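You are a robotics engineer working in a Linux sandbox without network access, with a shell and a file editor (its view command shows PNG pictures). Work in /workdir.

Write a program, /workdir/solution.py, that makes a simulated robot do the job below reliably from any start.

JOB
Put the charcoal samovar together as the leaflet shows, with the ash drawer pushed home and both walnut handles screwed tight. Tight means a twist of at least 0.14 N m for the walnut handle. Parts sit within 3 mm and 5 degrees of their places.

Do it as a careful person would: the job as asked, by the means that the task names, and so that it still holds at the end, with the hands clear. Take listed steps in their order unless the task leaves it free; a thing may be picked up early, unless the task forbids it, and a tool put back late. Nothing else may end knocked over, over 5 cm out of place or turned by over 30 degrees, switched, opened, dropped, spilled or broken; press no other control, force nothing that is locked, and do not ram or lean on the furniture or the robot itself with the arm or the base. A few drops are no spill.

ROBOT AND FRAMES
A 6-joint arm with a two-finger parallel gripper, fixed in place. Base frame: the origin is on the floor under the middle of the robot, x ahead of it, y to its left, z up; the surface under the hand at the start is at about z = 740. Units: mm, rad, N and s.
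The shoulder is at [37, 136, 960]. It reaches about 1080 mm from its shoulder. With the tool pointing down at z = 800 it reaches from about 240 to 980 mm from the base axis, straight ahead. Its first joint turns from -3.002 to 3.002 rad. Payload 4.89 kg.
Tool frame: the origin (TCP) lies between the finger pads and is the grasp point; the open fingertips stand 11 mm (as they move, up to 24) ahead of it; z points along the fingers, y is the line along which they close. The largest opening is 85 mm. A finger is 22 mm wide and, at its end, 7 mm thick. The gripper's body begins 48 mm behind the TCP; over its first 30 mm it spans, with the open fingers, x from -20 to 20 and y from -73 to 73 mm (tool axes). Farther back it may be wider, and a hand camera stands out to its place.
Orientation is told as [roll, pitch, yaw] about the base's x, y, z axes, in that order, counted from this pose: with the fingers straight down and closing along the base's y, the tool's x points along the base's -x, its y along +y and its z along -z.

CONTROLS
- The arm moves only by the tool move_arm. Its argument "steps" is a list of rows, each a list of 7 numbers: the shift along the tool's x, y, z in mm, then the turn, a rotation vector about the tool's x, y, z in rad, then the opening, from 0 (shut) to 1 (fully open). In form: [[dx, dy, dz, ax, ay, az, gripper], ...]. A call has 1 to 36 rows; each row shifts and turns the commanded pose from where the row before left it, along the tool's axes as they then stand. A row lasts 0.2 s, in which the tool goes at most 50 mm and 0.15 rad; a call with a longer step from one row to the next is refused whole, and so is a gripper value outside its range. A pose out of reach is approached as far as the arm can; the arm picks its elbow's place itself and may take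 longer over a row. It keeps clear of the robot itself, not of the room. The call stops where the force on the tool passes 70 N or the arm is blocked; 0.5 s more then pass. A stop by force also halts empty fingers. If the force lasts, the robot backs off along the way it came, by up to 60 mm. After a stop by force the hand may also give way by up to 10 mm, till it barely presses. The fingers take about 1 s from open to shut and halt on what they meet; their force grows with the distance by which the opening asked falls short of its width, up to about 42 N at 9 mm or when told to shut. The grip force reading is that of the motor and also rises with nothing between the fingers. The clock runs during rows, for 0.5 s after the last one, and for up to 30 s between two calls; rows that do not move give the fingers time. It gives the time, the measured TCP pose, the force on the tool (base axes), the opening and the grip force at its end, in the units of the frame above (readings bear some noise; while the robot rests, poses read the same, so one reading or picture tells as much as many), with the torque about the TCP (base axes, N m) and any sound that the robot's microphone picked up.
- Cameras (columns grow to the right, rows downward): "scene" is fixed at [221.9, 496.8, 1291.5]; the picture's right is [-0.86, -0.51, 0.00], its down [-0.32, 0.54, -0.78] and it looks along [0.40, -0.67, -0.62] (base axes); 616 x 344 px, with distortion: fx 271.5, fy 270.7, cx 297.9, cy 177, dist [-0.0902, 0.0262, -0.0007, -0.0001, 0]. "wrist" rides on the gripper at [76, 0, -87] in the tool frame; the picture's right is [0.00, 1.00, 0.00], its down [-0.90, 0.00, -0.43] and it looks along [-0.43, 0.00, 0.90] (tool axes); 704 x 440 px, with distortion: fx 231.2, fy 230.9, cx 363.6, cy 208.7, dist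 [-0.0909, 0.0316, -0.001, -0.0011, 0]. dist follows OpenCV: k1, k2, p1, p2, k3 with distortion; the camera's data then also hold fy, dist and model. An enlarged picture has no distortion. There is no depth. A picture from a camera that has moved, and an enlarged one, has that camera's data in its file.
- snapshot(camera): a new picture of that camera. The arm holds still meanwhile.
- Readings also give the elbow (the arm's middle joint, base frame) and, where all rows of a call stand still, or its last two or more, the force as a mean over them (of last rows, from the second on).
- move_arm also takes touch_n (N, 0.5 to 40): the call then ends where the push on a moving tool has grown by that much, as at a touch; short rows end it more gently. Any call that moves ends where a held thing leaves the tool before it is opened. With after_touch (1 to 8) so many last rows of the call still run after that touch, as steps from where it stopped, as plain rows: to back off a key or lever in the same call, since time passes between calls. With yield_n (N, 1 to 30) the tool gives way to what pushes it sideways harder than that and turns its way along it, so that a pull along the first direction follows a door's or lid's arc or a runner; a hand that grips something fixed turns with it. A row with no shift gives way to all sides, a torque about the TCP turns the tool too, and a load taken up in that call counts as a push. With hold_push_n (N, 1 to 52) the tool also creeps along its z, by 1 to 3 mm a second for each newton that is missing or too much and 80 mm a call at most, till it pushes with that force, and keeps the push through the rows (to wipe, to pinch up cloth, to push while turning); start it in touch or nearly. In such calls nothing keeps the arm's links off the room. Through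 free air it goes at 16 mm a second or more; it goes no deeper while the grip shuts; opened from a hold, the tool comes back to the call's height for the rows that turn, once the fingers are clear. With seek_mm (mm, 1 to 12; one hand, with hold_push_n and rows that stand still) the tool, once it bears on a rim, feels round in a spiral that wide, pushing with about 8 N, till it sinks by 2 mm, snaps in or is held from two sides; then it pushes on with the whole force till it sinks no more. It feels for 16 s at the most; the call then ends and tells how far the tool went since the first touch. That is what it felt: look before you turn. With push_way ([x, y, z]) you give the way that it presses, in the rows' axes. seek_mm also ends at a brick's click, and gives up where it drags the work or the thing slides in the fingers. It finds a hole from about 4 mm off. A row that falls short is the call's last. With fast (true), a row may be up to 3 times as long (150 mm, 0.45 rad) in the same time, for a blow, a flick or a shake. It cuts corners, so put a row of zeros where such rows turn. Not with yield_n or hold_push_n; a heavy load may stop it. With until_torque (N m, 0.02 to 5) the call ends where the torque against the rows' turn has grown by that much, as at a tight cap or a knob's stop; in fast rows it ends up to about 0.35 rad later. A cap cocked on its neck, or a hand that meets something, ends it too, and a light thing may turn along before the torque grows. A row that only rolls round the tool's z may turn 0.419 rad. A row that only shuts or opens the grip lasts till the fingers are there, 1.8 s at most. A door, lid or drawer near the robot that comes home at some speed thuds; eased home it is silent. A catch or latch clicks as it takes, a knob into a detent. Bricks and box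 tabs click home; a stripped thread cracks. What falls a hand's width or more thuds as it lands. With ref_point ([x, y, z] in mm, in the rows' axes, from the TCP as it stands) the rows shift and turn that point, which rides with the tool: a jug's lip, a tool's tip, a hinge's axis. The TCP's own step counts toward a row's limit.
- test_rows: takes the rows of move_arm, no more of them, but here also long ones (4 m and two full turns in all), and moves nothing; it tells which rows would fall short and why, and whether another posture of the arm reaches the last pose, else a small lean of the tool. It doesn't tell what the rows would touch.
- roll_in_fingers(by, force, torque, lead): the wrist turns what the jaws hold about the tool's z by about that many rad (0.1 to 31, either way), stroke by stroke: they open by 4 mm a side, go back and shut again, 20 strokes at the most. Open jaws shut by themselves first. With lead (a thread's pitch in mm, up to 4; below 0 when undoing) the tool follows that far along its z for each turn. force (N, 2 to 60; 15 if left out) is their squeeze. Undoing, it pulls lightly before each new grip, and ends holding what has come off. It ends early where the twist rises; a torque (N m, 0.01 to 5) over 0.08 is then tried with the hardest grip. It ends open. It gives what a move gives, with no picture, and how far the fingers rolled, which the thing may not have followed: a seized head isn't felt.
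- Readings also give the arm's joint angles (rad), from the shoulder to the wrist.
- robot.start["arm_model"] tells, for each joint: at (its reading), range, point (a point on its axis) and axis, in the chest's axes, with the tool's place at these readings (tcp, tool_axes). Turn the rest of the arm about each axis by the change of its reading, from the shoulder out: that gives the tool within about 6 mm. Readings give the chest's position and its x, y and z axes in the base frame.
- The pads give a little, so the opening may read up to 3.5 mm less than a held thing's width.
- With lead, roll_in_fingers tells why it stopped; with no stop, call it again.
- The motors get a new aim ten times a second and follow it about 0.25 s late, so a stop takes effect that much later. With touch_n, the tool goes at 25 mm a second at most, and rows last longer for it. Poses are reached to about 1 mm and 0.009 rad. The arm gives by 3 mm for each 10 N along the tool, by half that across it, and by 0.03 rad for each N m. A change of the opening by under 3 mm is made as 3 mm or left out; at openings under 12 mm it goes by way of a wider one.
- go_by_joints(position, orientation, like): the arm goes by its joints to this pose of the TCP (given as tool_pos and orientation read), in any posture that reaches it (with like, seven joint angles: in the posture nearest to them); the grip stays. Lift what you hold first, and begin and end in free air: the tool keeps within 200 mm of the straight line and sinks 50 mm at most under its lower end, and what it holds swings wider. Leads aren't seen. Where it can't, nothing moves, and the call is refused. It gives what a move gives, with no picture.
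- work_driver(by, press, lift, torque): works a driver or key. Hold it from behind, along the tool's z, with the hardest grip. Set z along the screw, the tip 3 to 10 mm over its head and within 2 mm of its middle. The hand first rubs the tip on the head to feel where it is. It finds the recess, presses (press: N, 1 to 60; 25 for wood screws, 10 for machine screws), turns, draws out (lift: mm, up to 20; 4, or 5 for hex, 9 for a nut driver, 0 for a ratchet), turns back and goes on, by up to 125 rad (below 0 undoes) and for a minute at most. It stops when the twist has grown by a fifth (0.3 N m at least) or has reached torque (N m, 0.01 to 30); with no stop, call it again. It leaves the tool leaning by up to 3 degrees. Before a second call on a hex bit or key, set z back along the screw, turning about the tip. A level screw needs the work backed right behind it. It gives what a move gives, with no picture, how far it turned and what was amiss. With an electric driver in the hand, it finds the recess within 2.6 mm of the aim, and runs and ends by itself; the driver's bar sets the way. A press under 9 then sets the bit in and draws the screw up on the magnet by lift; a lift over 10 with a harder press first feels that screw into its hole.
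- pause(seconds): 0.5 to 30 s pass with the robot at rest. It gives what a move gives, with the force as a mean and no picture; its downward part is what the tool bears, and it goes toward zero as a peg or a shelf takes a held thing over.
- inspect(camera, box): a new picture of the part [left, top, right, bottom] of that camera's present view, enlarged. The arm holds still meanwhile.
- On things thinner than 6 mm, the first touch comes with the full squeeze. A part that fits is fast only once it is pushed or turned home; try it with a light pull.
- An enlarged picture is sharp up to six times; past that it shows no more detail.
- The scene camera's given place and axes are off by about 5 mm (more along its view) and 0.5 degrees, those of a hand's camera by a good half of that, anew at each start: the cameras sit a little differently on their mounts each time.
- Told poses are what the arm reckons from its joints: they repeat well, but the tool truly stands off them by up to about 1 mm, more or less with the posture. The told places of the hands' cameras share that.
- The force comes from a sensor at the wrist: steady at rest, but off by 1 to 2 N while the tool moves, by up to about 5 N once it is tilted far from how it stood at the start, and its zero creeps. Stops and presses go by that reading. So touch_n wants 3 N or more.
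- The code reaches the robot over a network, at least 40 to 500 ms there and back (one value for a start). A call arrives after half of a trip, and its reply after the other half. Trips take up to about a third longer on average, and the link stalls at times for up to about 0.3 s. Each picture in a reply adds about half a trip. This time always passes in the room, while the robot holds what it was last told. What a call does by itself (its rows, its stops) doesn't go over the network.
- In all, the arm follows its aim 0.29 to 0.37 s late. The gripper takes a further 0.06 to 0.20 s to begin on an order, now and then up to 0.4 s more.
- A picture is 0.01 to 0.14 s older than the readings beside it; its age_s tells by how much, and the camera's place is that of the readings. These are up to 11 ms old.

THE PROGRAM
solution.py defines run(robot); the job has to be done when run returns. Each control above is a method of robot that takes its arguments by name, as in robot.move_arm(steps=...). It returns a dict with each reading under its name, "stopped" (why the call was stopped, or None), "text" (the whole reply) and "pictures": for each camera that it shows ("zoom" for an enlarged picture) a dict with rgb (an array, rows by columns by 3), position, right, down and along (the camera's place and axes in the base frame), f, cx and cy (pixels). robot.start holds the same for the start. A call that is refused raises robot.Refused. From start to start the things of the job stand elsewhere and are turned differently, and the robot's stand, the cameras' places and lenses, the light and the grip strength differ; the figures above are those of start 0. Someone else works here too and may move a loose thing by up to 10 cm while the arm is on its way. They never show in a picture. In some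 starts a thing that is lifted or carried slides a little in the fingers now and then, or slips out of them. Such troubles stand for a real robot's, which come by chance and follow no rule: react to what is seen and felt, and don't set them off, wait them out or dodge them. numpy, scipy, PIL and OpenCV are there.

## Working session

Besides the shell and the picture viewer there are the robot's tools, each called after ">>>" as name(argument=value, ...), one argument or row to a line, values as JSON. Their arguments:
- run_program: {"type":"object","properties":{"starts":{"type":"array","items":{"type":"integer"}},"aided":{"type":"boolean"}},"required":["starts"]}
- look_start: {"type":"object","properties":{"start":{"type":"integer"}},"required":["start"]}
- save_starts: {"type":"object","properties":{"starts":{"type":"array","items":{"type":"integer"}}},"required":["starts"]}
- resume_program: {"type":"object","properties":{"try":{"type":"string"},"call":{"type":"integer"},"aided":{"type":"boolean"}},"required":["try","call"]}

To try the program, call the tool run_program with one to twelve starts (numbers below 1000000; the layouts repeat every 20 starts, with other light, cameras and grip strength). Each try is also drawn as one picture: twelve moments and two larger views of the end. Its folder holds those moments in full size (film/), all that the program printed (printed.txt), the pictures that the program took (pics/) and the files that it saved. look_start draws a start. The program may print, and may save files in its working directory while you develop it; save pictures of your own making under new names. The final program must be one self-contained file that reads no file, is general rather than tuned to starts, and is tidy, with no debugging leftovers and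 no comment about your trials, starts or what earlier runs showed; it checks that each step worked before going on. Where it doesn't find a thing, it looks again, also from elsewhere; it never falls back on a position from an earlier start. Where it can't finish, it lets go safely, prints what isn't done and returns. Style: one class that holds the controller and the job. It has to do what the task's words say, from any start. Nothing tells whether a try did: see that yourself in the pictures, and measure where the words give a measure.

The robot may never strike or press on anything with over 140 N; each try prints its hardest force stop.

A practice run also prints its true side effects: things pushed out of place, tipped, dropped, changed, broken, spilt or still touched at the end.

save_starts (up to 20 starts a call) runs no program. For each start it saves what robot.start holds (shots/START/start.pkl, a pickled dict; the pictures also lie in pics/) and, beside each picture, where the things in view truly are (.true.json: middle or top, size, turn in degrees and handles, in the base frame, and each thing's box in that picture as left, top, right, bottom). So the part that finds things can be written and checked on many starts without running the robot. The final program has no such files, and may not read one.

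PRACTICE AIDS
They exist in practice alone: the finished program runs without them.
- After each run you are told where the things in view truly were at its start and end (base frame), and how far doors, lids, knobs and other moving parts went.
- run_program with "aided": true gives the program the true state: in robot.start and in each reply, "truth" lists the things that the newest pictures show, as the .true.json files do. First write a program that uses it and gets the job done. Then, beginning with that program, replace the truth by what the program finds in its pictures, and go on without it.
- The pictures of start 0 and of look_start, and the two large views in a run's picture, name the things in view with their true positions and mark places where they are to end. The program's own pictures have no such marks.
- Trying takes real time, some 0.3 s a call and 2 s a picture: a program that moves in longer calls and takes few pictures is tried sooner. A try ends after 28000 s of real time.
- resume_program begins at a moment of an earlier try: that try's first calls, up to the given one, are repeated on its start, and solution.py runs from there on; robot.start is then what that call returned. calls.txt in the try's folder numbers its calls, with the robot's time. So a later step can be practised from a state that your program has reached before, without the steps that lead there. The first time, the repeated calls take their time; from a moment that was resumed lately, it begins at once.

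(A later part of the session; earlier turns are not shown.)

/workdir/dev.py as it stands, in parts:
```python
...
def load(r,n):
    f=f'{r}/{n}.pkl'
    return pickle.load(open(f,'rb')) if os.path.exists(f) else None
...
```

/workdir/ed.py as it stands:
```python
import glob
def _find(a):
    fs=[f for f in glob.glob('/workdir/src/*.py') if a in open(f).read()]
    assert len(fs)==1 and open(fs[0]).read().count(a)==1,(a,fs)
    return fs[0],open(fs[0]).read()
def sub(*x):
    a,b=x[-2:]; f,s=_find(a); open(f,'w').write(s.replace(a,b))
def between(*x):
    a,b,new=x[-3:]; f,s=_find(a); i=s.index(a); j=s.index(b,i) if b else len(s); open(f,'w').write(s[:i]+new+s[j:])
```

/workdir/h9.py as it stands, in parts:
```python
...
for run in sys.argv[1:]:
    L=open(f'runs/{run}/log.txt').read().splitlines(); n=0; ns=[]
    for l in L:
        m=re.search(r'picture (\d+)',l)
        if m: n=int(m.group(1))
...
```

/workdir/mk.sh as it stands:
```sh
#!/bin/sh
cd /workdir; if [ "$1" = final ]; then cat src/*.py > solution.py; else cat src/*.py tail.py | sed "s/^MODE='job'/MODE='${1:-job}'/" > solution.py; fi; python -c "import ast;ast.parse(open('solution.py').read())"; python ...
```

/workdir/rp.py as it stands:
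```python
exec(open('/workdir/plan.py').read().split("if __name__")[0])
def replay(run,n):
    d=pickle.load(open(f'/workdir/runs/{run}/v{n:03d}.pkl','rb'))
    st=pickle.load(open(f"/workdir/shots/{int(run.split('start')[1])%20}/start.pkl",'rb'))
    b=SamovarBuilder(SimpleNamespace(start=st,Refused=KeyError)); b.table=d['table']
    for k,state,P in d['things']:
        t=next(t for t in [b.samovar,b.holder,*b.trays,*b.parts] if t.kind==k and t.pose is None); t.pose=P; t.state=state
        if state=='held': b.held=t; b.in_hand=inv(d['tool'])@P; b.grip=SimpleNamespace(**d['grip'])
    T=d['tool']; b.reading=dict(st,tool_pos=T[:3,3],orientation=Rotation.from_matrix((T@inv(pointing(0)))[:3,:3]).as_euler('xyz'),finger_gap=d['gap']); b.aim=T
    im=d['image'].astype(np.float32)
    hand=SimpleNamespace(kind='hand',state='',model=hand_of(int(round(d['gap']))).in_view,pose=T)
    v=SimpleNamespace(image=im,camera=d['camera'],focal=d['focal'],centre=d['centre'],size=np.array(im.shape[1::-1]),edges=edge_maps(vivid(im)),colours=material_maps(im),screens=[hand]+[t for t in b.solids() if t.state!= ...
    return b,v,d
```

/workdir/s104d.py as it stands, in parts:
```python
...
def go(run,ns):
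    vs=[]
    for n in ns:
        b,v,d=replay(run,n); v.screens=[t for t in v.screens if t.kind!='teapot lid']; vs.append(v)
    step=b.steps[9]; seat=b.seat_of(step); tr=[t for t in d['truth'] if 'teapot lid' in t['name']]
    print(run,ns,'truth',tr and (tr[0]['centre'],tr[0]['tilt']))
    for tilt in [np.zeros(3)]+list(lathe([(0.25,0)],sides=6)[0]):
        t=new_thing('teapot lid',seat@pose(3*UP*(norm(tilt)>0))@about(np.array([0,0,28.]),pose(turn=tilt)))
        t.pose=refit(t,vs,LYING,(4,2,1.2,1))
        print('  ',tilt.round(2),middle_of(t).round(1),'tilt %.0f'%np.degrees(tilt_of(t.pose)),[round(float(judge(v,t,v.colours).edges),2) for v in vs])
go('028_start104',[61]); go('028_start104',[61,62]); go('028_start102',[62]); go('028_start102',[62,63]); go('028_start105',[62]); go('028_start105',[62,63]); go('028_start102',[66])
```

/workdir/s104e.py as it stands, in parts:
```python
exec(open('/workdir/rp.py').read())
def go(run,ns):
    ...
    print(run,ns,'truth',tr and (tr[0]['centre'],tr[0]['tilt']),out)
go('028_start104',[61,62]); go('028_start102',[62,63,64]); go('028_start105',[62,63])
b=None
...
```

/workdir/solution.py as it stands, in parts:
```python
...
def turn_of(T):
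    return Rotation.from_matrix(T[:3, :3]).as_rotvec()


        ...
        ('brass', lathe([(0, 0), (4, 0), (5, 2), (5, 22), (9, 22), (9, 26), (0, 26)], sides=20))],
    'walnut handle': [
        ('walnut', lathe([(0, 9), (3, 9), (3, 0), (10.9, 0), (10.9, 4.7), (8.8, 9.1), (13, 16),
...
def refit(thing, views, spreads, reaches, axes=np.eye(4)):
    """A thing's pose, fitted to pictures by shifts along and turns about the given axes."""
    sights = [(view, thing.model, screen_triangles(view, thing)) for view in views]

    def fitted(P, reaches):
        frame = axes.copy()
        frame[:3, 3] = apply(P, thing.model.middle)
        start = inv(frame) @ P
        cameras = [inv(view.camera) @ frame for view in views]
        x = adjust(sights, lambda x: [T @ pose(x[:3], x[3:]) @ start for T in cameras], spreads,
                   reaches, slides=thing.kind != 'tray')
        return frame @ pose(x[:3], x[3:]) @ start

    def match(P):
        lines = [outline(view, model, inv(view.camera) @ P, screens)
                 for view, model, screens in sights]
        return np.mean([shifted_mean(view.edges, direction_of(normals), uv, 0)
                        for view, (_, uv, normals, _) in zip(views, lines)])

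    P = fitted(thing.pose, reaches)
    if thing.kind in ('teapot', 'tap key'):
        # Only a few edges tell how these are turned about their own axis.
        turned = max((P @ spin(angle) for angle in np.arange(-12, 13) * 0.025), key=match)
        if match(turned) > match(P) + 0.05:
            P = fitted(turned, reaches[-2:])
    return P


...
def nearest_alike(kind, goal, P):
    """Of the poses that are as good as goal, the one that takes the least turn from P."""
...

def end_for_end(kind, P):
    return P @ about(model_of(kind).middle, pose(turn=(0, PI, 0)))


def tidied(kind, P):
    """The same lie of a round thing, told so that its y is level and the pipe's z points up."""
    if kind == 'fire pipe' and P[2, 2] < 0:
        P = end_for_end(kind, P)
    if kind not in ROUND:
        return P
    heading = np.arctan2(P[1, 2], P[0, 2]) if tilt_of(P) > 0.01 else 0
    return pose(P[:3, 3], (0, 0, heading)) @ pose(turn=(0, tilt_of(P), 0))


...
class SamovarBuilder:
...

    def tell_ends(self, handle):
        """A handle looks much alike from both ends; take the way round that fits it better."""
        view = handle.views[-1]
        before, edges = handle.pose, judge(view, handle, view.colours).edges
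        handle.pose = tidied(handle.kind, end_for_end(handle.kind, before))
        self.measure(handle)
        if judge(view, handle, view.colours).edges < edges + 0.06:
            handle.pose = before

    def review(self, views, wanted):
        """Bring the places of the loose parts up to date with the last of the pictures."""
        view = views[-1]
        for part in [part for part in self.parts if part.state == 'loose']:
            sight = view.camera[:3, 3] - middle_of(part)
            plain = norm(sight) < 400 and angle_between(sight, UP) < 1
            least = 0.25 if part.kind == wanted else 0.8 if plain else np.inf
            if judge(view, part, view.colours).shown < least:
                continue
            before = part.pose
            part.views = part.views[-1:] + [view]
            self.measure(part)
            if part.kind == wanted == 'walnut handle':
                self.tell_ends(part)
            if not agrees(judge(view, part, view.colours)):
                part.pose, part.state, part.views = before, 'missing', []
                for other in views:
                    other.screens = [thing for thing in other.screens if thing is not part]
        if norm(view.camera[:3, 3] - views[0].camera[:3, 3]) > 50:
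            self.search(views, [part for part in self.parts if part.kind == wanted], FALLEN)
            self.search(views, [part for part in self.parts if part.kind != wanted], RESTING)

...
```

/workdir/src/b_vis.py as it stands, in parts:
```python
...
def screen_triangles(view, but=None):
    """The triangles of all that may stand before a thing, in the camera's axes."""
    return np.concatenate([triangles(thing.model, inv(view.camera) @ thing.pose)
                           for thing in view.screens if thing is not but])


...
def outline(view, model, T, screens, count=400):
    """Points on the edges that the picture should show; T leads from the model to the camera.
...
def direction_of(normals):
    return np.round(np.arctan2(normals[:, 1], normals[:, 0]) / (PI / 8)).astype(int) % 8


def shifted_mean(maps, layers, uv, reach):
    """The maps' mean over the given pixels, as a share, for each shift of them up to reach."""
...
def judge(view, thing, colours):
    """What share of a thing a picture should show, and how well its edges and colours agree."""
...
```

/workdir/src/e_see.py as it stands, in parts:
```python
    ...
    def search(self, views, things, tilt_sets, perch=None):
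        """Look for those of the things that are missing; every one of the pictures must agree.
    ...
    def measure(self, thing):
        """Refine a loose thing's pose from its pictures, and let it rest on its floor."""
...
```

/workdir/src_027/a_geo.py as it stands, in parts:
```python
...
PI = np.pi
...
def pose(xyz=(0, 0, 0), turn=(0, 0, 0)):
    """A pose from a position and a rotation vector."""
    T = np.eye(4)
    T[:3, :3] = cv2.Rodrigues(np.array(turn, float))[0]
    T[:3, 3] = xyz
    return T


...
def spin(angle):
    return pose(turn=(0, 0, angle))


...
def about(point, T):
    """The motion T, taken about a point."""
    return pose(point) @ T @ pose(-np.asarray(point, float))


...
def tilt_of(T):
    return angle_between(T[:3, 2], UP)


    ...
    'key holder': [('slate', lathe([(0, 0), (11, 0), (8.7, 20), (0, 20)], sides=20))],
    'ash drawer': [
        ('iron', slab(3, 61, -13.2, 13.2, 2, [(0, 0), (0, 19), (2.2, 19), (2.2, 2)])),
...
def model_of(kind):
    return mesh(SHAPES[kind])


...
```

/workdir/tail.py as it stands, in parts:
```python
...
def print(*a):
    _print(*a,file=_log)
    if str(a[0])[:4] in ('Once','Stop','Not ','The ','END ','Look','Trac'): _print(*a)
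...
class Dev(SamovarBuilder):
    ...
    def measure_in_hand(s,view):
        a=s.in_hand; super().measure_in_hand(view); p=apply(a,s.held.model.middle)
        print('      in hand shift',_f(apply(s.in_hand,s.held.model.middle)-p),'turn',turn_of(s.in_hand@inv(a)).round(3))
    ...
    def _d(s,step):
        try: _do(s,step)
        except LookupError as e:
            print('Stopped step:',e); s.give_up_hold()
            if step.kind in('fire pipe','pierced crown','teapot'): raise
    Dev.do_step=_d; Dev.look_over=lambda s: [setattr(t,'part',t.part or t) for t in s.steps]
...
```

```bash
cd /workdir; cat > t_a.py <<'E'
exec(open('/workdir/rp.py').read())
def match(v,t,P):
    _,uv,nn,_=outline(v,t.model,inv(v.camera)@P,screen_triangles(v,t)); return shifted_mean(v.edges,direction_of(nn),uv,0).item()
def go(run,n):
    b,v,d=replay(run,n); t=next(p for p in b.parts if p.kind=='teapot')
    A=np.arange(-63,63)*0.05; t0=time.time(); M=np.array([match(v,t,t.pose@spin(a)) for a in A])
    far=np.abs(A)>0.35
    print(run,n,t.state,'at0 %.2f near %.2f | far best %.2f at %.2f'%(M[63],M[~far].max(),M[far].max(),A[far][M[far].argmax()]),'%.1fs'%(time.time()-t0),flush=True)
for n in (108,109,112,120,121,122,123,130,137): go('029_start107',n)
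import re
for run in ('029_start104','029_start100','028_start105','028_start102','028_start103'):
    L=open(f'runs/{run}/log.txt').read().split('\n'); n=0
    for l in L:
        m=re.search(r'picture (\d+)',l)
        if m: n=int(m.group(1))
        if re.search(r'teapot:h',l) or l.startswith('SEATED True teapot off'): go(run,n)
E
cat > t_b.py <<'E'
exec(open('/workdir/rp.py').read())
print(model_of('ash drawer').middle,model_of('ash drawer').corners.min(0),model_of('ash drawer').corners.max(0))
def go(run,n):
    b,v,d=replay(run,n); t=b.parts[0]
    if t.state!='loose': return
    tr=[x['tilt'] for x in d['truth'] or [] if 'drawer' in x['name']]
    t.views=[v]; out=''
    for flip in (0,1):
        if flip: t.pose=t.pose@about(t.model.middle,pose(turn=(PI,0,0)))
        b.measure(t); f=judge(v,t,v.colours); out+=' | tilt %3.0f e%.2f c%.2f'%(np.degrees(tilt_of(t.pose)),f.edges,f.colours)
    print(run,n,'true',tr,out,flush=True)
for n in (11,12,15,16,17,19,20,21,23,24,25): go('029_start29',n)
for run in ('029_start104','029_start100','029_start107','028_start105','028_start102','028_start103'):
    for n in range(10,18): go(run,n)
E
(python t_a.py > /tmp/ta.txt 2>&1 &); timeout 200 python t_b.py; sleep 20; cat /tmp/ta.txt; grep -n "'ash drawer': \[" -A8 src/a_geo.py
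```

```text
[-0.5  0.  11.8] [-62.  -16.4   0. ] [61.  16.4 23.6]
029_start29 11 true [0]  | tilt   0 e0.87 c0.71 | tilt 178 e0.84 c0.77
029_start29 12 true [0]  | tilt   0 e0.86 c0.73 | tilt 179 e0.76 c0.57
029_start29 15 true [12]  | tilt 173 e0.69 c0.78 | tilt   9 e0.77 c0.82
029_start29 16 true [12]  | tilt 175 e0.77 c0.64 | tilt   7 e0.78 c0.61
029_start29 17 true [12]  | tilt 173 e0.68 c0.80 | tilt   9 e0.77 c0.82
029_start29 19 true [90]  | tilt  91 e0.61 c0.82 | tilt  90 e0.86 c0.80
029_start29 20 true [90]  | tilt  91 e0.65 c0.55 | tilt  90 e0.83 c0.52
029_start29 21 true [90]  | tilt  90 e0.56 c0.87 | tilt  90 e0.87 c0.84
029_start29 23 true [180]  | tilt   0 e0.63 c0.43 | tilt 180 e0.84 c0.44
029_start29 24 true [180]  | tilt   0 e0.54 c0.50 | tilt 179 e0.86 c0.44
029_start29 25 true [180]  | tilt   0 e0.58 c0.47 | tilt 179 e0.87 c0.46
029_start104 11 true [0]  | tilt   0 e0.88 c0.53 | tilt 178 e0.82 c0.61
029_start104 12 true [0]  | tilt   0 e0.85 c0.64 | tilt 180 e0.72 c0.51
029_start104 15 true [12]  | tilt  10 e0.80 c0.85 | tilt 169 e0.76 c0.86
029_start104 17 true [0]  | tilt   0 e0.88 c0.63 | tilt 179 e0.78 c0.62
029_start100 11 true [0]  | tilt   0 e0.82 c0.72 | tilt 178 e0.81 c0.78
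029_start100 12 true [0]  | tilt   0 e0.84 c0.78 | tilt 179 e0.72 c0.60
029_start100 16 true [12]  | tilt  11 e0.49 c0.82 | tilt 172 e0.59 c0.84
029_start107 11 true [0]  | tilt   0 e0.83 c0.66 | tilt 178 e0.80 c0.73
029_start107 12 true [0]  | tilt   0 e0.83 c0.67 | tilt 179 e0.73 c0.50
029_start107 15 true [12]  | tilt  24 e0.52 c0.70 | tilt 157 e0.52 c0.77
029_start107 17 true [0]  | tilt   0 e0.75 c0.65 | tilt 178 e0.71 c0.75
028_start105 11 true [0]  | tilt   0 e0.83 c0.69 | tilt 179 e0.82 c0.76
028_start105 12 true [0]  | tilt   0 e0.81 c0.66 | tilt 179 e0.71 c0.45
028_start105 14 true [0]  | tilt   0 e0.74 c0.88 | tilt 178 e0.72 c0.84
028_start102 11 true [0]  | tilt   0 e0.83 c0.73 | tilt 178 e0.80 c0.79
028_start102 12 true [0]  | tilt   0 e0.83 c0.71 | tilt 179 e0.73 c0.52
028_start102 15 true [0]  | tilt   0 e0.76 c0.85 | tilt 176 e0.74 c0.83
028_start103 11 true [0]  | tilt   0 e0.83 c0.77 | tilt 179 e0.81 c0.84
028_start103 12 true [0]  | tilt   0 e0.81 c0.75 | tilt 180 e0.70 c0.54
028_start103 15 true [0]  | tilt   0 e0.75 c0.85 | tilt 178 e0.73 c0.81
029_start107 108 loose at0 0.71 near 0.71 | far best 0.62 at 1.95 0.5s
029_start107 109 loose at0 0.66 near 0.66 | far best 0.58 at 1.90 0.5s
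029_start107 112 loose at0 0.37 near 0.39 | far best 0.39 at -3.10 0.5s
029_start107 120 loose at0 0.50 near 0.51 | far best 0.56 at -1.00 0.6s
029_start107 121 held at0 0.54 near 0.56 | far best 0.65 at -1.05 0.6s
029_start107 122 held at0 0.58 near 0.60 | far best 0.71 at -1.05 0.5s
029_start107 123 loose at0 0.60 near 0.61 | far best 0.69 at -1.05 0.6s
029_start107 130 seated at0 0.00 near 0.00 | far best 0.00 at -3.15 0.1s
029_start107 137 seated at0 0.31 near 0.37 | far best 0.63 at -1.00 0.6s
029_start104 123 held at0 0.71 near 0.71 | far best 0.63 at 0.75 0.6s
029_start104 124 loose at0 0.75 near 0.75 | far best 0.66 at 1.60 0.6s
029_start100 113 held at0 0.58 near 0.58 | far best 0.50 at 1.75 0.5s
029_start100 114 loose at0 0.73 near 0.73 | far best 0.62 at -3.15 0.6s
028_start105 52 held at0 0.60 near 0.60 | far best 0.49 at 2.20 0.5s
028_start105 53 held at0 0.70 near 0.70 | far best 0.62 at 2.40 0.5s
028_start105 54 loose at0 0.75 near 0.75 | far best 0.65 at 3.05 0.5s
028_start102 53 held at0 0.70 near 0.70 | far best 0.63 at 2.80 0.5s
028_start102 54 loose at0 0.73 near 0.73 | far best 0.63 at 3.10 0.6s
028_start103 52 held at0 0.64 near 0.64 | far best 0.55 at 1.75 0.6s
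028_start103 53 loose at0 0.76 near 0.76 | far best 0.65 at 1.70 0.6s
171:    'ash drawer': [
172-        ('iron', slab(3, 61, -13.2, 13.2, 2, [(0, 0), (0, 19), (2.2, 19), (2.2, 2)])),
173-        ('brass', box(0, 3, -16.4, 16.4, 0, 23.6)),
174-        ('brass', box(-38, 0, -2.5, 2.5, 7.4, 12.6)),
175-        ('walnut', rounded(-62, -36.5, -8, 8, 1.5, 18.5, 3.5))],
176-    'drip bowl': [
177-        ('brass', lathe([(0, 0), (20, 0), (20, 6.3), (28, 14.2), (28, 27.7), (25.9, 27.7),
178-                         (25.9, 14), (18, 7), (0, 7)]))],
179-    'tap key': [
```

```bash
cd /workdir; python - <<'E'
from ed import *
sub('''        turned = max((P @ spin(angle) for angle in np.arange(-12, 13) * 0.025), key=match)
''','''        angles = np.arange(-12, 13) * 0.025
        if thing.kind == 'teapot' and thing.state != 'missing':
            angles = np.r_[angles, np.arange(7, 120) * 0.05]
        turned = max((P @ spin(angle) for angle in angles), key=match)
''')
between('''    def tell_ends(self, handle):''','''    def review(self, views, wanted):''','''    def tell_sides(self, part):
        """A handle or the drawer looks much alike upside down; take the way that fits better."""
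        view = part.views[-1]
        before, edges = part.pose, judge(view, part, view.colours).edges
        part.pose = tidied(part.kind, turned_over(part.kind, before))
        self.measure(part)
        if judge(view, part, view.colours).edges < max(edges + 0.06, 0.62):
            part.pose = before

''')
sub('''            if part.kind == wanted == 'walnut handle':
                self.tell_ends(part)
''','''            if part.kind == wanted and wanted in ('walnut handle', 'ash drawer'):
                self.tell_sides(part)
''')
sub('''def end_for_end(kind, P):
    return P @ about(model_of(kind).middle, pose(turn=(0, PI, 0)))
''','''def turned_over(kind, P):
    return P @ about(model_of(kind).middle, pose(turn=(PI, 0, 0)))
''')
sub("        P = end_for_end(kind, P)\n","        P = turned_over(kind, P)\n")
E
grep -n "end_for_end\|tell_ends" src/*.py tail.py
cat > t_c.py <<'E'
exec(open('/workdir/rp.py').read())
def go(run,n,kind):
    b,v,d=replay(run,n); ts=[p for p in b.parts if p.kind==kind and p.state=='loose']; bef=[t.pose for t in ts]
    t0=time.time(); b.review([v],kind)
    print(run,n,kind,[(t.state,'turn %.2f'%norm(turn_of(inv(P)@nearest_alike(kind,t.pose,P))),'tilt %.0f'%np.degrees(tilt_of(t.pose)),'e%.2f'%judge(v,t,v.colours).edges) for t,P in zip(ts,bef)],[x['tilt'] for x in d['truth'] or [] if x['name'].endswith(kind)],'%.1fs'%(time.time()-t0),flush=True)
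for n in (11,12,15,17,19,23): go('029_start29',n,'ash drawer')
for n in (108,109,112,120,123): go('029_start107',n,'teapot')
for n in (22,23,26,27,28,30,31): go('028_start103',n,'walnut handle')
for n in (35,36,37): go('028_start103',n,'fire pipe')
b,v,d=replay('029_start107',121); a=b.in_hand; b.measure_in_hand(v); print('in hand',turn_of(inv(a)@b.in_hand).round(2))
b,v,d=replay('028_start103',52); a=b.in_hand; b.measure_in_hand(v); print('in hand',turn_of(inv(a)@b.in_hand).round(2))
E
timeout 200 python t_c.py; ./mk.sh final; awk 'length>100' solution.py; cp solution.py final_030.py; rm -rf src_030; cp -r src src_030; md5sum solution.py
```

```text
029_start29 11 ash drawer [('loose', 'turn 0.00', 'tilt 0', 'e0.87')] [0] 0.2s
029_start29 12 ash drawer [('loose', 'turn 0.00', 'tilt 0', 'e0.86')] [0] 0.2s
029_start29 15 ash drawer [('loose', 'turn 3.08', 'tilt 9', 'e0.77')] [12] 0.1s
029_start29 17 ash drawer [('loose', 'turn 3.10', 'tilt 9', 'e0.77')] [12] 0.1s
029_start29 19 ash drawer [('loose', 'turn 3.13', 'tilt 90', 'e0.86')] [90] 0.3s
029_start29 23 ash drawer [('loose', 'turn 3.14', 'tilt 180', 'e0.84')] [180] 0.1s
029_start107 108 teapot [('loose', 'turn 0.01', 'tilt 0', 'e0.78')] [0] 0.5s
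029_start107 109 teapot [('loose', 'turn 0.00', 'tilt 0', 'e0.78')] [0] 0.5s
029_start107 112 teapot [('loose', 'turn 0.01', 'tilt 39', 'e0.55')] [42] 1.0s
029_start107 120 teapot [('loose', 'turn 1.01', 'tilt 23', 'e0.75')] [23] 1.0s
029_start107 123 teapot [('loose', 'turn 1.03', 'tilt 1', 'e0.77')] [0] 1.0s
028_start103 22 walnut handle [('loose', 'turn 0.00', 'tilt 90', 'e0.00'), ('loose', 'turn 0.00', 'tilt 0', 'e0.00')] [0, 90] 0.0s
028_start103 23 walnut handle [('loose', 'turn 0.00', 'tilt 90', 'e0.00'), ('loose', 'turn 0.00', 'tilt 0', 'e0.00')] [0, 90] 0.2s
028_start103 26 walnut handle [('loose', 'turn 0.00', 'tilt 90', 'e0.00')] [0, 90] 0.0s
028_start103 27 walnut handle [('loose', 'turn 0.00', 'tilt 90', 'e0.00')] [0, 90] 0.0s
028_start103 28 walnut handle [('loose', 'turn 0.00', 'tilt 90', 'e0.00'), ('loose', 'turn 0.02', 'tilt 1', 'e0.79')] [0, 90] 0.1s
028_start103 30 walnut handle [('loose', 'turn 0.00', 'tilt 90', 'e0.87')] [0, 90] 0.1s
028_start103 31 walnut handle [] [0, 0] 0.0s
028_start103 35 fire pipe [('loose', 'turn 0.00', 'tilt 0', 'e0.00')] [0] 0.0s
028_start103 36 fire pipe [('loose', 'turn 0.00', 'tilt 0', 'e0.00')] [0] 0.1s
028_start103 37 fire pipe [('loose', 'turn 0.00', 'tilt 0', 'e0.81')] [0] 0.1s
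in hand [-0.    0.01 -1.05]
in hand [ 0.  0. -0.]
daa7a57c1bcd60e13ffd1ef1b5d8b26c  solution.py
```

>>> run_program(
  starts=[108,109,110,111,112,113],
)

```text
start 108: the program ran to its end; ended at 944 s after 245 calls; force stops 0; side effects: none; picture: runs/030_start108/film.png
truly, at the start (base frame, mm): ash drawer middle [414.0, -405.0, 756.0], turned -92.0 degrees; drip bowl middle [413.0, 246.0, 758.0], turned -90.0 degrees; fire pipe middle [571.0, -487.0, 811.0], turned -92.0 degrees; tank lid middle [542.0, 210.0, 765.0], turned -90.0 degrees; pierced crown middle [574.0, -337.0, 761.0], turned -92.0 degrees; enamel teapot middle [427.0, 109.0, 778.0], turned -90.0 degrees; enamel teapot lid middle [559.0, 77.0, 759.0], turned -90.0 degrees; tap key middle [490.0, -494.0, 772.0], turned -92.0 degrees; walnut handle middle [496.0, -329.0, 766.0], turned 88.0 degrees; walnut handle middle [553.0, -406.0, 757.0], turned 108.0 degrees; slate fittings tray middle [494.0, -409.0, 752.0], turned -92.0 degrees
truly, at the end (base frame, mm): ash drawer middle [664.0, -150.0, 764.0], turned -135.0 degrees; drip bowl middle [567.0, -120.0, 766.0], turned -107.0 degrees; tank lid middle [693.0, -120.0, 905.0], turned -90.0 degrees; pierced crown middle [693.0, -120.0, 943.0], turned -93.0 degrees; enamel teapot middle [692.0, -120.0, 987.0], turned -90.0 degrees; enamel teapot lid middle [693.0, -120.0, 1030.0], turned -90.0 degrees; tap key middle [598.0, -119.0, 843.0], turned -90.0 degrees; walnut handle middle [694.0, -227.0, 880.0], turned -97.0 degrees; walnut handle middle [693.0, -11.0, 880.0], turned 147.0 degrees; charcoal samovar middle [651.0, -119.0, 815.0], turned -90.0 degrees; slate fittings tray middle [494.0, -409.0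, 752.0], turned -92.0 degrees
The samovar is put together.

start 109: the program ran to its end; ended at 969 s after 233 calls; force stops 0; side effects: none; picture: runs/030_start109/film.png
truly, at the start (base frame, mm): ash drawer middle [428.0, -301.0, 756.0], turned -91.0 degrees; drip bowl middle [393.0, 338.0, 758.0], turned -82.0 degrees; fire pipe middle [587.0, -380.0, 811.0], turned -91.0 degrees; tank lid middle [526.0, 319.0, 765.0], turned -82.0 degrees; pierced crown middle [590.0, -265.0, 761.0], turned 85.0 degrees; enamel teapot middle [425.0, 204.0, 778.0], turned -82.0 degrees; enamel teapot lid middle [560.0, 189.0, 759.0], turned -82.0 degrees; tap key middle [507.0, -389.0, 772.0], turned -91.0 degrees; walnut handle middle [510.0, -224.0, 766.0], turned 89.0 degrees; walnut handle middle [470.0, -318.0, 757.0], turned -1.0 degrees; charcoal samovar middle [651.0, -20.0, 815.0], turned -90.0 degrees; slate fittings tray middle [508.0, -304.0, 752.0], turned -91.0 degrees
truly, at the end (base frame, mm): ash drawer middle [663.0, -50.0, 764.0], turned -135.0 degrees; drip bowl middle [567.0, -20.0, 766.0], turned -112.0 degrees; tank lid middle [693.0, -20.0, 905.0], turned -82.0 degrees; pierced crown middle [693.0, -20.0, 943.0], turned 86.0 degrees; enamel teapot middle [692.0, -20.0, 987.0], turned -90.0 degrees; enamel teapot lid middle [692.0, -20.0, 1030.0], turned -83.0 degrees; tap key middle [596.0, -20.0, 843.0], turned -90.0 degrees; walnut handle middle [693.0, -128.0, 880.0], turned 133.0 degrees; walnut handle middle [693.0, 88.0, 880.0], turned -57.0 degrees; charcoal samovar middle [650.0, -20.0, 815.0], turned -90.0 degrees; slate fittings tray middle [508.0, -304.0, 752.0], turned -91.0 degrees
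The samovar is put together.

start 110: the program ran to its end; ended at 906 s after 257 calls; force stops 0; side effects: none; picture: runs/030_start110/film.png
truly, at the start (base frame, mm): ash drawer middle [570.0, -359.0, 756.0], turned -90.0 degrees; drip bowl middle [545.0, 319.0, 758.0], turned -91.0 degrees; fire pipe middle [730.0, -435.0, 811.0], turned -90.0 degrees; tank lid middle [673.0, 279.0, 765.0], turned -91.0 degrees; pierced crown middle [728.0, -285.0, 761.0], turned -90.0 degrees; enamel teapot middle [555.0, 182.0, 778.0], turned -91.0 degrees; enamel teapot lid middle [686.0, 146.0, 759.0], turned -91.0 degrees; tap key middle [650.0, -445.0, 772.0], turned -90.0 degrees; walnut handle middle [650.0, -280.0, 766.0], turned 90.0 degrees; walnut handle middle [692.0, -381.0, 757.0], turned 110.0 degrees; slate fittings tray middle [650.0, -360.0, 752.0], turned -90.0 degrees
truly, at the end (base frame, mm): ash drawer middle [813.0, -99.0, 764.0], turned -135.0 degrees; drip bowl middle [716.0, -70.0, 766.0], turned -107.0 degrees; tank lid middle [843.0, -70.0, 905.0], turned -91.0 degrees; pierced crown middle [843.0, -71.0, 943.0], turned -91.0 degrees; enamel teapot middle [843.0, -71.0, 987.0], turned -90.0 degrees; enamel teapot lid middle [843.0, -71.0, 1030.0], turned -89.0 degrees; tap key middle [747.0, -70.0, 843.0], turned -90.0 degrees; walnut handle middle [843.0, -178.0, 880.0], turned 142.0 degrees; walnut handle middle [843.0, 38.0, 880.0], turned 43.0 degrees; charcoal samovar middle [801.0, -70.0, 815.0], turned -90.0 degrees; slate fittings tray middle [650.0, -360.0, 752.0], turned -90.0 degrees
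The samovar is put together.

start 111: the program ran to its end; ended at 1009 s after 248 calls; force stops 0; side effects: none; picture: runs/030_start111/film.png
truly, at the start (base frame, mm): ash drawer middle [529.0, -306.0, 756.0], turned -91.0 degrees; drip bowl middle [505.0, 364.0, 758.0], turned -89.0 degrees; fire pipe middle [688.0, -386.0, 811.0], turned -91.0 degrees; tank lid middle [635.0, 329.0, 765.0], turned -89.0 degrees; pierced crown middle [689.0, -236.0, 761.0], turned -91.0 degrees; enamel teapot middle [520.0, 226.0, 778.0], turned -89.0 degrees; enamel teapot lid middle [653.0, 196.0, 759.0], turned -89.0 degrees; tap key middle [607.0, -394.0, 772.0], turned -91.0 degrees; walnut handle middle [611.0, -229.0, 766.0], turned 89.0 degrees; walnut handle middle [655.0, -302.0, 757.0], turned -170.0 degrees; slate fittings tray middle [609.0, -309.0, 752.0], turned -91.0 degrees
truly, at the end (base frame, mm): ash drawer middle [763.0, -49.0, 764.0], turned -135.0 degrees; drip bowl middle [666.0, -20.0, 766.0], turned -107.0 degrees; tank lid middle [793.0, -19.0, 905.0], turned -86.0 degrees; pierced crown middle [793.0, -19.0, 943.0], turned -89.0 degrees; enamel teapot middle [793.0, -20.0, 987.0], turned -90.0 degrees; enamel teapot lid middle [793.0, -20.0, 1030.0], turned -90.0 degrees; tap key middle [697.0, -20.0, 843.0], turned -90.0 degrees; walnut handle middle [794.0, -127.0, 880.0], turned 47.0 degrees; walnut handle middle [793.0, 89.0, 880.0], turned 140.0 degrees; charcoal samovar middle [751.0, -19.0, 815.0], turned -90.0 degrees; slate fittings tray middle [609.0, -309.0, 752.0], turned -91.0 degrees
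The samovar is put together.

start 112: the program ran to its end; ended at 939 s after 228 calls; force stops 0; side effects: none; picture: runs/030_start112/film.png
truly, at the start (base frame, mm): ash drawer middle [410.0, -401.0, 756.0], turned -91.0 degrees; drip bowl middle [393.0, 250.0, 758.0], turned -85.0 degrees; fire pipe middle [568.0, -481.0, 811.0], turned -91.0 degrees; tank lid middle [525.0, 224.0, 765.0], turned -85.0 degrees; pierced crown middle [570.0, -331.0, 761.0], turned -91.0 degrees; enamel teapot middle [417.0, 114.0, 778.0], turned -85.0 degrees; enamel teapot lid middle [551.0, 92.0, 759.0], turned -85.0 degrees; tap key middle [488.0, -489.0, 772.0], turned -91.0 degrees; walnut handle middle [492.0, -324.0, 766.0], turned 89.0 degrees; walnut handle middle [490.0, -399.0, 766.0], turned 89.0 degrees; slate fittings tray middle [490.0, -404.0, 752.0], turned -91.0 degrees
truly, at the end (base frame, mm): ash drawer middle [664.0, -150.0, 764.0], turned -135.0 degrees; drip bowl middle [567.0, -120.0, 766.0], turned -55.0 degrees; tank lid middle [693.0, -120.0, 905.0], turned -81.0 degrees; pierced crown middle [693.0, -119.0, 943.0], turned -87.0 degrees; enamel teapot middle [692.0, -120.0, 987.0], turned -90.0 degrees; enamel teapot lid middle [693.0, -120.0, 1030.0], turned -86.0 degrees; tap key middle [597.0, -120.0, 843.0], turned -90.0 degrees; walnut handle middle [693.0, -228.0, 880.0], turned 134.0 degrees; walnut handle middle [693.0, -12.0, 880.0], turned 35.0 degrees; charcoal samovar middle [651.0, -120.0, 815.0], turned -90.0 degrees; slate fittings tray middle [490.0, -404.0, 752.0], turned -91.0 degrees
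Once more: the walnut handle is no longer there.
The samovar is put together.

start 113: the program ran to its end; ended at 956 s after 244 calls; force stops 0; side effects: none; picture: runs/030_start113/film.png
truly, at the start (base frame, mm): ash drawer middle [404.0, -249.0, 756.0], turned -94.0 degrees; drip bowl middle [424.0, 387.0, 758.0], turned -79.0 degrees; fire pipe middle [559.0, -335.0, 811.0], turned -94.0 degrees; tank lid middle [558.0, 377.0, 765.0], turned -79.0 degrees; pierced crown middle [566.0, -186.0, 761.0], turned -94.0 degrees; enamel teapot middle [464.0, 255.0, 778.0], turned -79.0 degrees; enamel teapot lid middle [600.0, 250.0, 759.0], turned -79.0 degrees; tap key middle [478.0, -340.0, 772.0], turned -94.0 degrees; walnut handle middle [489.0, -176.0, 766.0], turned 86.0 degrees; walnut handle middle [482.0, -225.0, 757.0], turned -38.0 degrees; slate fittings tray middle [483.0, -256.0, 752.0], turned -94.0 degrees
truly, at the end (base frame, mm): ash drawer middle [663.0, 0.0, 764.0], turned -135.0 degrees; drip bowl middle [566.0, 30.0, 766.0], turned -109.0 degrees; tank lid middle [692.0, 30.0, 905.0], turned -77.0 degrees; pierced crown middle [693.0, 30.0, 943.0], turned -76.0 degrees; enamel teapot middle [692.0, 29.0, 987.0], turned -90.0 degrees; enamel teapot lid middle [692.0, 30.0, 1030.0], turned -78.0 degrees; tap key middle [597.0, 30.0, 843.0], turned -90.0 degrees; walnut handle middle [693.0, -78.0, 880.0], turned -3.0 degrees; walnut handle middle [693.0, 138.0, 880.0], turned -34.0 degrees; charcoal samovar middle [650.0, 30.0, 815.0], turned -90.0 degrees; slate fittings tray middle [483.0, -256.0, 752.0], turned -94.0 degrees
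Once more: the ash drawer is not seen to sit right.
Once more: the fingers missed the pierced crown.
The samovar is put together.
```

```bash
cd /workdir; python - <<'E'
import json,glob,os
for f in sorted(glob.glob('runs/030_start113/pics/*_zoom.json'))[9:]:
    j=json.load(open(f)); print(os.path.basename(f)[:3],*[round(x) for x in j['position']],end=' | ')
E
md5sum solution.py
```

```text
031 335 -160 1086 | 035 281 -250 996 | 039 392 -436 861 | 049 501 -164 829 | 056 533 -133 869 | 059 540 -2 1005 | 061 579 -87 1005 | 065 301 388 999 | 069 306 318 866 | 078 452 31 842 | 085 429 30 873 | 087 356 -340 1013 | 091 380 -334 921 | 098 506 30 977 | 105 496 31 990 | 107 366 -176 1007 | 111 434 -229 925 | 117 641 -23 1010 | 129 620 -56 1041 | 132 362 -222 998 | 136 354 -119 814 | 141 490 -226 919 | 147 349 -225 1007 | 150 384 -314 1006 | 153 393 -226 925 | 159 640 192 1012 | 171 618 121 1042 | 173 437 -337 1052 | 176 482 -334 1016 | 182 617 31 1064 | 189 616 31 1072 | 192 436 378 1006 | 195 481 379 925 | 201 616 29 1083 | 208 616 30 1067 | 211 444 -186 1002 | 214 490 -186 919 | 222 408 -187 1072 | 224 457 -299 1072 | 228 414 -182 918 | 234 616 31 1074 | 240 616 32 1100 | 243 342 256 1019 | 246 388 261 957 | 252 619 51 1144 | 260 618 51 1165 | 263 478 250 999 | 266 524 250 922 | 273 617 31 1161 | 279 618 31 1194 | 281 386 176 1116 | 283 385 -114 1116 | daa7a57c1bcd60e13ffd1ef1b5d8b26c  solution.py
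```

>>> run_program(
  starts=[114,115,116,117,118,119],
)

```text
start 114: the program ran to its end; ended at 917 s after 254 calls; force stops 0; side effects: none; picture: runs/031_start114/film.png
truly, at the start (base frame, mm): ash drawer middle [398.0, -257.0, 756.0], turned -89.0 degrees; drip bowl middle [408.0, 406.0, 758.0], turned -86.0 degrees; fire pipe middle [560.0, -331.0, 811.0], turned -89.0 degrees; tank lid middle [539.0, 379.0, 765.0], turned -86.0 degrees; pierced crown middle [555.0, -181.0, 761.0], turned -89.0 degrees; enamel teapot middle [431.0, 270.0, 778.0], turned -86.0 degrees; enamel teapot lid middle [566.0, 247.0, 759.0], turned -86.0 degrees; tap key middle [480.0, -342.0, 772.0], turned -89.0 degrees; walnut handle middle [477.0, -177.0, 766.0], turned 91.0 degrees; walnut handle middle [514.0, -257.0, 757.0], turned -123.0 degrees; charcoal samovar middle [650.0, 30.0, 815.0], turned -90.0 degrees; slate samovar tray middle [499.0, 327.0, 747.0], turned -86.0 degrees
truly, at the end (base frame, mm): ash drawer middle [663.0, 1.0, 764.0], turned -135.0 degrees; drip bowl middle [566.0, 31.0, 766.0], turned 140.0 degrees; tank lid middle [692.0, 30.0, 905.0], turned -79.0 degrees; pierced crown middle [692.0, 29.0, 943.0], turned -91.0 degrees; enamel teapot middle [693.0, 29.0, 987.0], turned -90.0 degrees; enamel teapot lid middle [693.0, 29.0, 1030.0], turned -86.0 degrees; tap key middle [596.0, 30.0, 843.0], turned -89.0 degrees; walnut handle middle [693.0, -78.0, 880.0], turned 61.0 degrees; walnut handle middle [693.0, 138.0, 880.0], turned -115.0 degrees; charcoal samovar middle [650.0, 30.0, 815.0], turned -90.0 degrees; slate fittings tray middle [478.0, -257.0, 752.0], turned -89.0 degrees
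Once more: the tank lid slipped.
The samovar is put together.

start 115: the program ran to its end; ended at 958 s after 238 calls; force stops 0; side effects: none; picture: runs/031_start115/film.png
truly, at the start (base frame, mm): ash drawer middle [370.0, -459.0, 756.0], turned -90.0 degrees; drip bowl middle [369.0, 185.0, 758.0], turned -80.0 degrees; fire pipe middle [530.0, -535.0, 811.0], turned -90.0 degrees; tank lid middle [503.0, 172.0, 765.0], turned -80.0 degrees; pierced crown middle [529.0, -403.0, 761.0], turned 165.0 degrees; enamel teapot middle [407.0, 53.0, 778.0], turned -80.0 degrees; enamel teapot lid middle [542.0, 44.0, 759.0], turned -80.0 degrees; tap key middle [450.0, -545.0, 772.0], turned -90.0 degrees; walnut handle middle [450.0, -380.0, 766.0], turned 90.0 degrees; walnut handle middle [430.0, -429.0, 757.0], turned -142.0 degrees; slate fittings tray middle [450.0, -460.0, 752.0], turned -90.0 degrees; charcoal samovar middle [601.0, -170.0, 815.0], turned -90.0 degrees
truly, at the end (base frame, mm): ash drawer middle [614.0, -200.0, 764.0], turned -134.0 degrees; drip bowl middle [516.0, -170.0, 766.0], turned 131.0 degrees; tank lid middle [643.0, -169.0, 905.0], turned -79.0 degrees; pierced crown middle [643.0, -170.0, 943.0], turned 166.0 degrees; enamel teapot middle [643.0, -169.0, 987.0], turned -90.0 degrees; enamel teapot lid middle [642.0, -170.0, 1030.0], turned -78.0 degrees; tap key middle [546.0, -170.0, 843.0], turned -90.0 degrees; walnut handle middle [643.0, -277.0, 880.0], turned 114.0 degrees; walnut handle middle [643.0, -61.0, 880.0], turned 120.0 degrees; charcoal samovar middle [600.0, -170.0, 815.0], turned -90.0 degrees; slate fittings tray middle [450.0, -460.0, 752.0], turned -90.0 degrees
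The samovar is put together.

start 116: the program ran to its end; ended at 904 s after 245 calls; force stops 0; side effects: none; picture: runs/031_start116/film.png
truly, at the start (base frame, mm): ash drawer middle [420.0, -259.0, 756.0], turned -90.0 degrees; drip bowl middle [426.0, 416.0, 758.0], turned -96.0 degrees; fire pipe middle [580.0, -335.0, 811.0], turned -90.0 degrees; tank lid middle [551.0, 366.0, 765.0], turned -96.0 degrees; pierced crown middle [578.0, -185.0, 761.0], turned -90.0 degrees; enamel teapot middle [425.0, 278.0, 778.0], turned -96.0 degrees; enamel teapot lid middle [553.0, 232.0, 759.0], turned -96.0 degrees; tap key middle [500.0, -345.0, 772.0], turned -90.0 degrees; walnut handle middle [500.0, -180.0, 766.0], turned 90.0 degrees; walnut handle middle [487.0, -229.0, 757.0], turned -70.0 degrees; charcoal samovar middle [650.0, 30.0, 815.0], turned -90.0 degrees
truly, at the end (base frame, mm): ash drawer middle [663.0, 1.0, 764.0], turned -135.0 degrees; drip bowl middle [566.0, 30.0, 766.0], turned -110.0 degrees; tank lid middle [692.0, 31.0, 905.0], turned -98.0 degrees; pierced crown middle [693.0, 30.0, 943.0], turned -60.0 degrees; enamel teapot middle [692.0, 30.0, 987.0], turned -90.0 degrees; enamel teapot lid middle [692.0, 30.0, 1030.0], turned -95.0 degrees; tap key middle [597.0, 30.0, 843.0], turned -89.0 degrees; walnut handle middle [693.0, -78.0, 880.0], turned 107.0 degrees; walnut handle middle [693.0, 138.0, 880.0], turned 67.0 degrees; charcoal samovar middle [650.0, 30.0, 815.0], turned -90.0 degrees; slate fittings tray middle [500.0, -260.0, 752.0], turned -90.0 degrees
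Once more: the pierced crown slipped.
The samovar is put together.

start 117: the program ran to its end; ended at 862 s after 228 calls; force stops 0; side effects: none; picture: runs/031_start117/film.png
truly, at the start (base frame, mm): ash drawer middle [570.0, -409.0, 756.0], turned -90.0 degrees; drip bowl middle [554.0, 257.0, 758.0], turned -92.0 degrees; fire pipe middle [730.0, -485.0, 811.0], turned -90.0 degrees; tank lid middle [682.0, 215.0, 765.0], turned -92.0 degrees; pierced crown middle [732.0, -406.0, 761.0], turned 73.0 degrees; enamel teapot middle [562.0, 119.0, 778.0], turned -92.0 degrees; enamel teapot lid middle [692.0, 81.0, 759.0], turned -92.0 degrees; tap key middle [650.0, -495.0, 772.0], turned -90.0 degrees; walnut handle middle [650.0, -330.0, 766.0], turned 90.0 degrees; walnut handle middle [650.0, -405.0, 766.0], turned 90.0 degrees
truly, at the end (base frame, mm): ash drawer middle [813.0, -149.0, 764.0], turned -135.0 degrees; drip bowl middle [716.0, -120.0, 766.0], turned -108.0 degrees; tank lid middle [843.0, -121.0, 905.0], turned -93.0 degrees; pierced crown middle [842.0, -120.0, 943.0], turned 74.0 degrees; enamel teapot middle [842.0, -121.0, 987.0], turned -90.0 degrees; enamel teapot lid middle [842.0, -121.0, 1030.0], turned -93.0 degrees; tap key middle [747.0, -120.0, 843.0], turned -90.0 degrees; walnut handle middle [843.0, -12.0, 880.0], turned 44.0 degrees; walnut handle middle [843.0, -228.0, 880.0], turned 135.0 degrees; charcoal samovar middle [800.0, -120.0, 815.0], turned -90.0 degrees; slate fittings tray middle [650.0, -410.0, 752.0], turned -90.0 degrees
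The samovar is put together.

start 118: the program ran to its end; ended at 974 s after 255 calls; force stops 0; side effects: none; picture: runs/031_start118/film.png
truly, at the start (base frame, mm): ash drawer middle [470.0, -359.0, 756.0], turned -90.0 degrees; drip bowl middle [446.0, 301.0, 758.0], turned -90.0 degrees; fire pipe middle [630.0, -435.0, 811.0], turned -90.0 degrees; tank lid middle [575.0, 265.0, 765.0], turned -90.0 degrees; pierced crown middle [628.0, -285.0, 761.0], turned -90.0 degrees; enamel teapot middle [460.0, 164.0, 778.0], turned -90.0 degrees; enamel teapot lid middle [592.0, 132.0, 759.0], turned -90.0 degrees; tap key middle [550.0, -445.0, 772.0], turned -90.0 degrees; walnut handle middle [550.0, -280.0, 766.0], turned 90.0 degrees; walnut handle middle [575.0, -364.0, 757.0], turned 126.0 degrees; charcoal samovar middle [701.0, -70.0, 815.0], turned -90.0 degrees; slate samovar tray middle [531.0, 217.0, 747.0], turned -90.0 degrees
truly, at the end (base frame, mm): ash drawer middle [714.0, -100.0, 764.0], turned -135.0 degrees; drip bowl middle [616.0, -70.0, 766.0], turned -109.0 degrees; tank lid middle [743.0, -70.0, 905.0], turned -91.0 degrees; pierced crown middle [743.0, -70.0, 943.0], turned -89.0 degrees; enamel teapot middle [744.0, -70.0, 987.0], turned -90.0 degrees; enamel teapot lid middle [743.0, -69.0, 1030.0], turned -91.0 degrees; tap key middle [647.0, -69.0, 843.0], turned -90.0 degrees; walnut handle middle [744.0, -177.0, 880.0], turned 47.0 degrees; walnut handle middle [743.0, 39.0, 880.0], turned -57.0 degrees; charcoal samovar middle [701.0, -69.0, 815.0], turned -90.0 degrees; slate fittings tray middle [550.0, -360.0, 752.0], turned -90.0 degrees
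The samovar is put together.

start 119: the program ran to its end; ended at 1004 s after 234 calls; force stops 0; side effects: none; picture: runs/031_start119/film.png
truly, at the start (base frame, mm): ash drawer middle [526.0, -300.0, 756.0], turned -96.0 degrees; drip bowl middle [519.0, 344.0, 758.0], turned -87.0 degrees; fire pipe middle [678.0, -391.0, 811.0], turned -96.0 degrees; tank lid middle [649.0, 313.0, 765.0], turned -87.0 degrees; pierced crown middle [696.0, -308.0, 761.0], turned -100.0 degrees; enamel teapot middle [538.0, 207.0, 778.0], turned -87.0 degrees; enamel teapot lid middle [671.0, 181.0, 759.0], turned -87.0 degrees; tap key middle [597.0, -393.0, 772.0], turned -96.0 degrees; walnut handle middle [613.0, -229.0, 766.0], turned 84.0 degrees; walnut handle middle [589.0, -325.0, 757.0], turned -179.0 degrees; charcoal samovar middle [751.0, -20.0, 815.0], turned -90.0 degrees; slate samovar tray middle [607.0, 263.0, 747.0], turned -87.0 degrees
truly, at the end (base frame, mm): ash drawer middle [763.0, -49.0, 764.0], turned -135.0 degrees; drip bowl middle [666.0, -20.0, 766.0], turned -108.0 degrees; tank lid middle [793.0, -19.0, 905.0], turned -87.0 degrees; pierced crown middle [793.0, -18.0, 943.0], turned -101.0 degrees; enamel teapot middle [793.0, -20.0, 987.0], turned -90.0 degrees; enamel teapot lid middle [792.0, -19.0, 1030.0], turned -88.0 degrees; tap key middle [697.0, -20.0, 843.0], turned -89.0 degrees; walnut handle middle [793.0, -128.0, 880.0], turned 128.0 degrees; walnut handle middle [793.0, 88.0, 880.0], turned 163.0 degrees; charcoal samovar middle [751.0, -20.0, 815.0], turned -90.0 degrees; slate fittings tray middle [606.0, -308.0, 752.0], turned -96.0 degrees
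The samovar is put together.
```

```bash
cd /workdir && md5sum solution.py final_030.py && wc -l solution.py && python -m pyflakes solution.py; ls runs | tail -15; grep -n "open(\|np.load\|pickle\|imwrite\|truth" solution.py | head
```

```text
daa7a57c1bcd60e13ffd1ef1b5d8b26c  solution.py
daa7a57c1bcd60e13ffd1ef1b5d8b26c  final_030.py
1857 solution.py
029_start104
029_start107
029_start29
030_start108
030_start109
030_start110
030_start111
030_start112
030_start113
031_start114
031_start115
031_start116
031_start117
031_start118
031_start119
python3.13: No module named pyflakes
```

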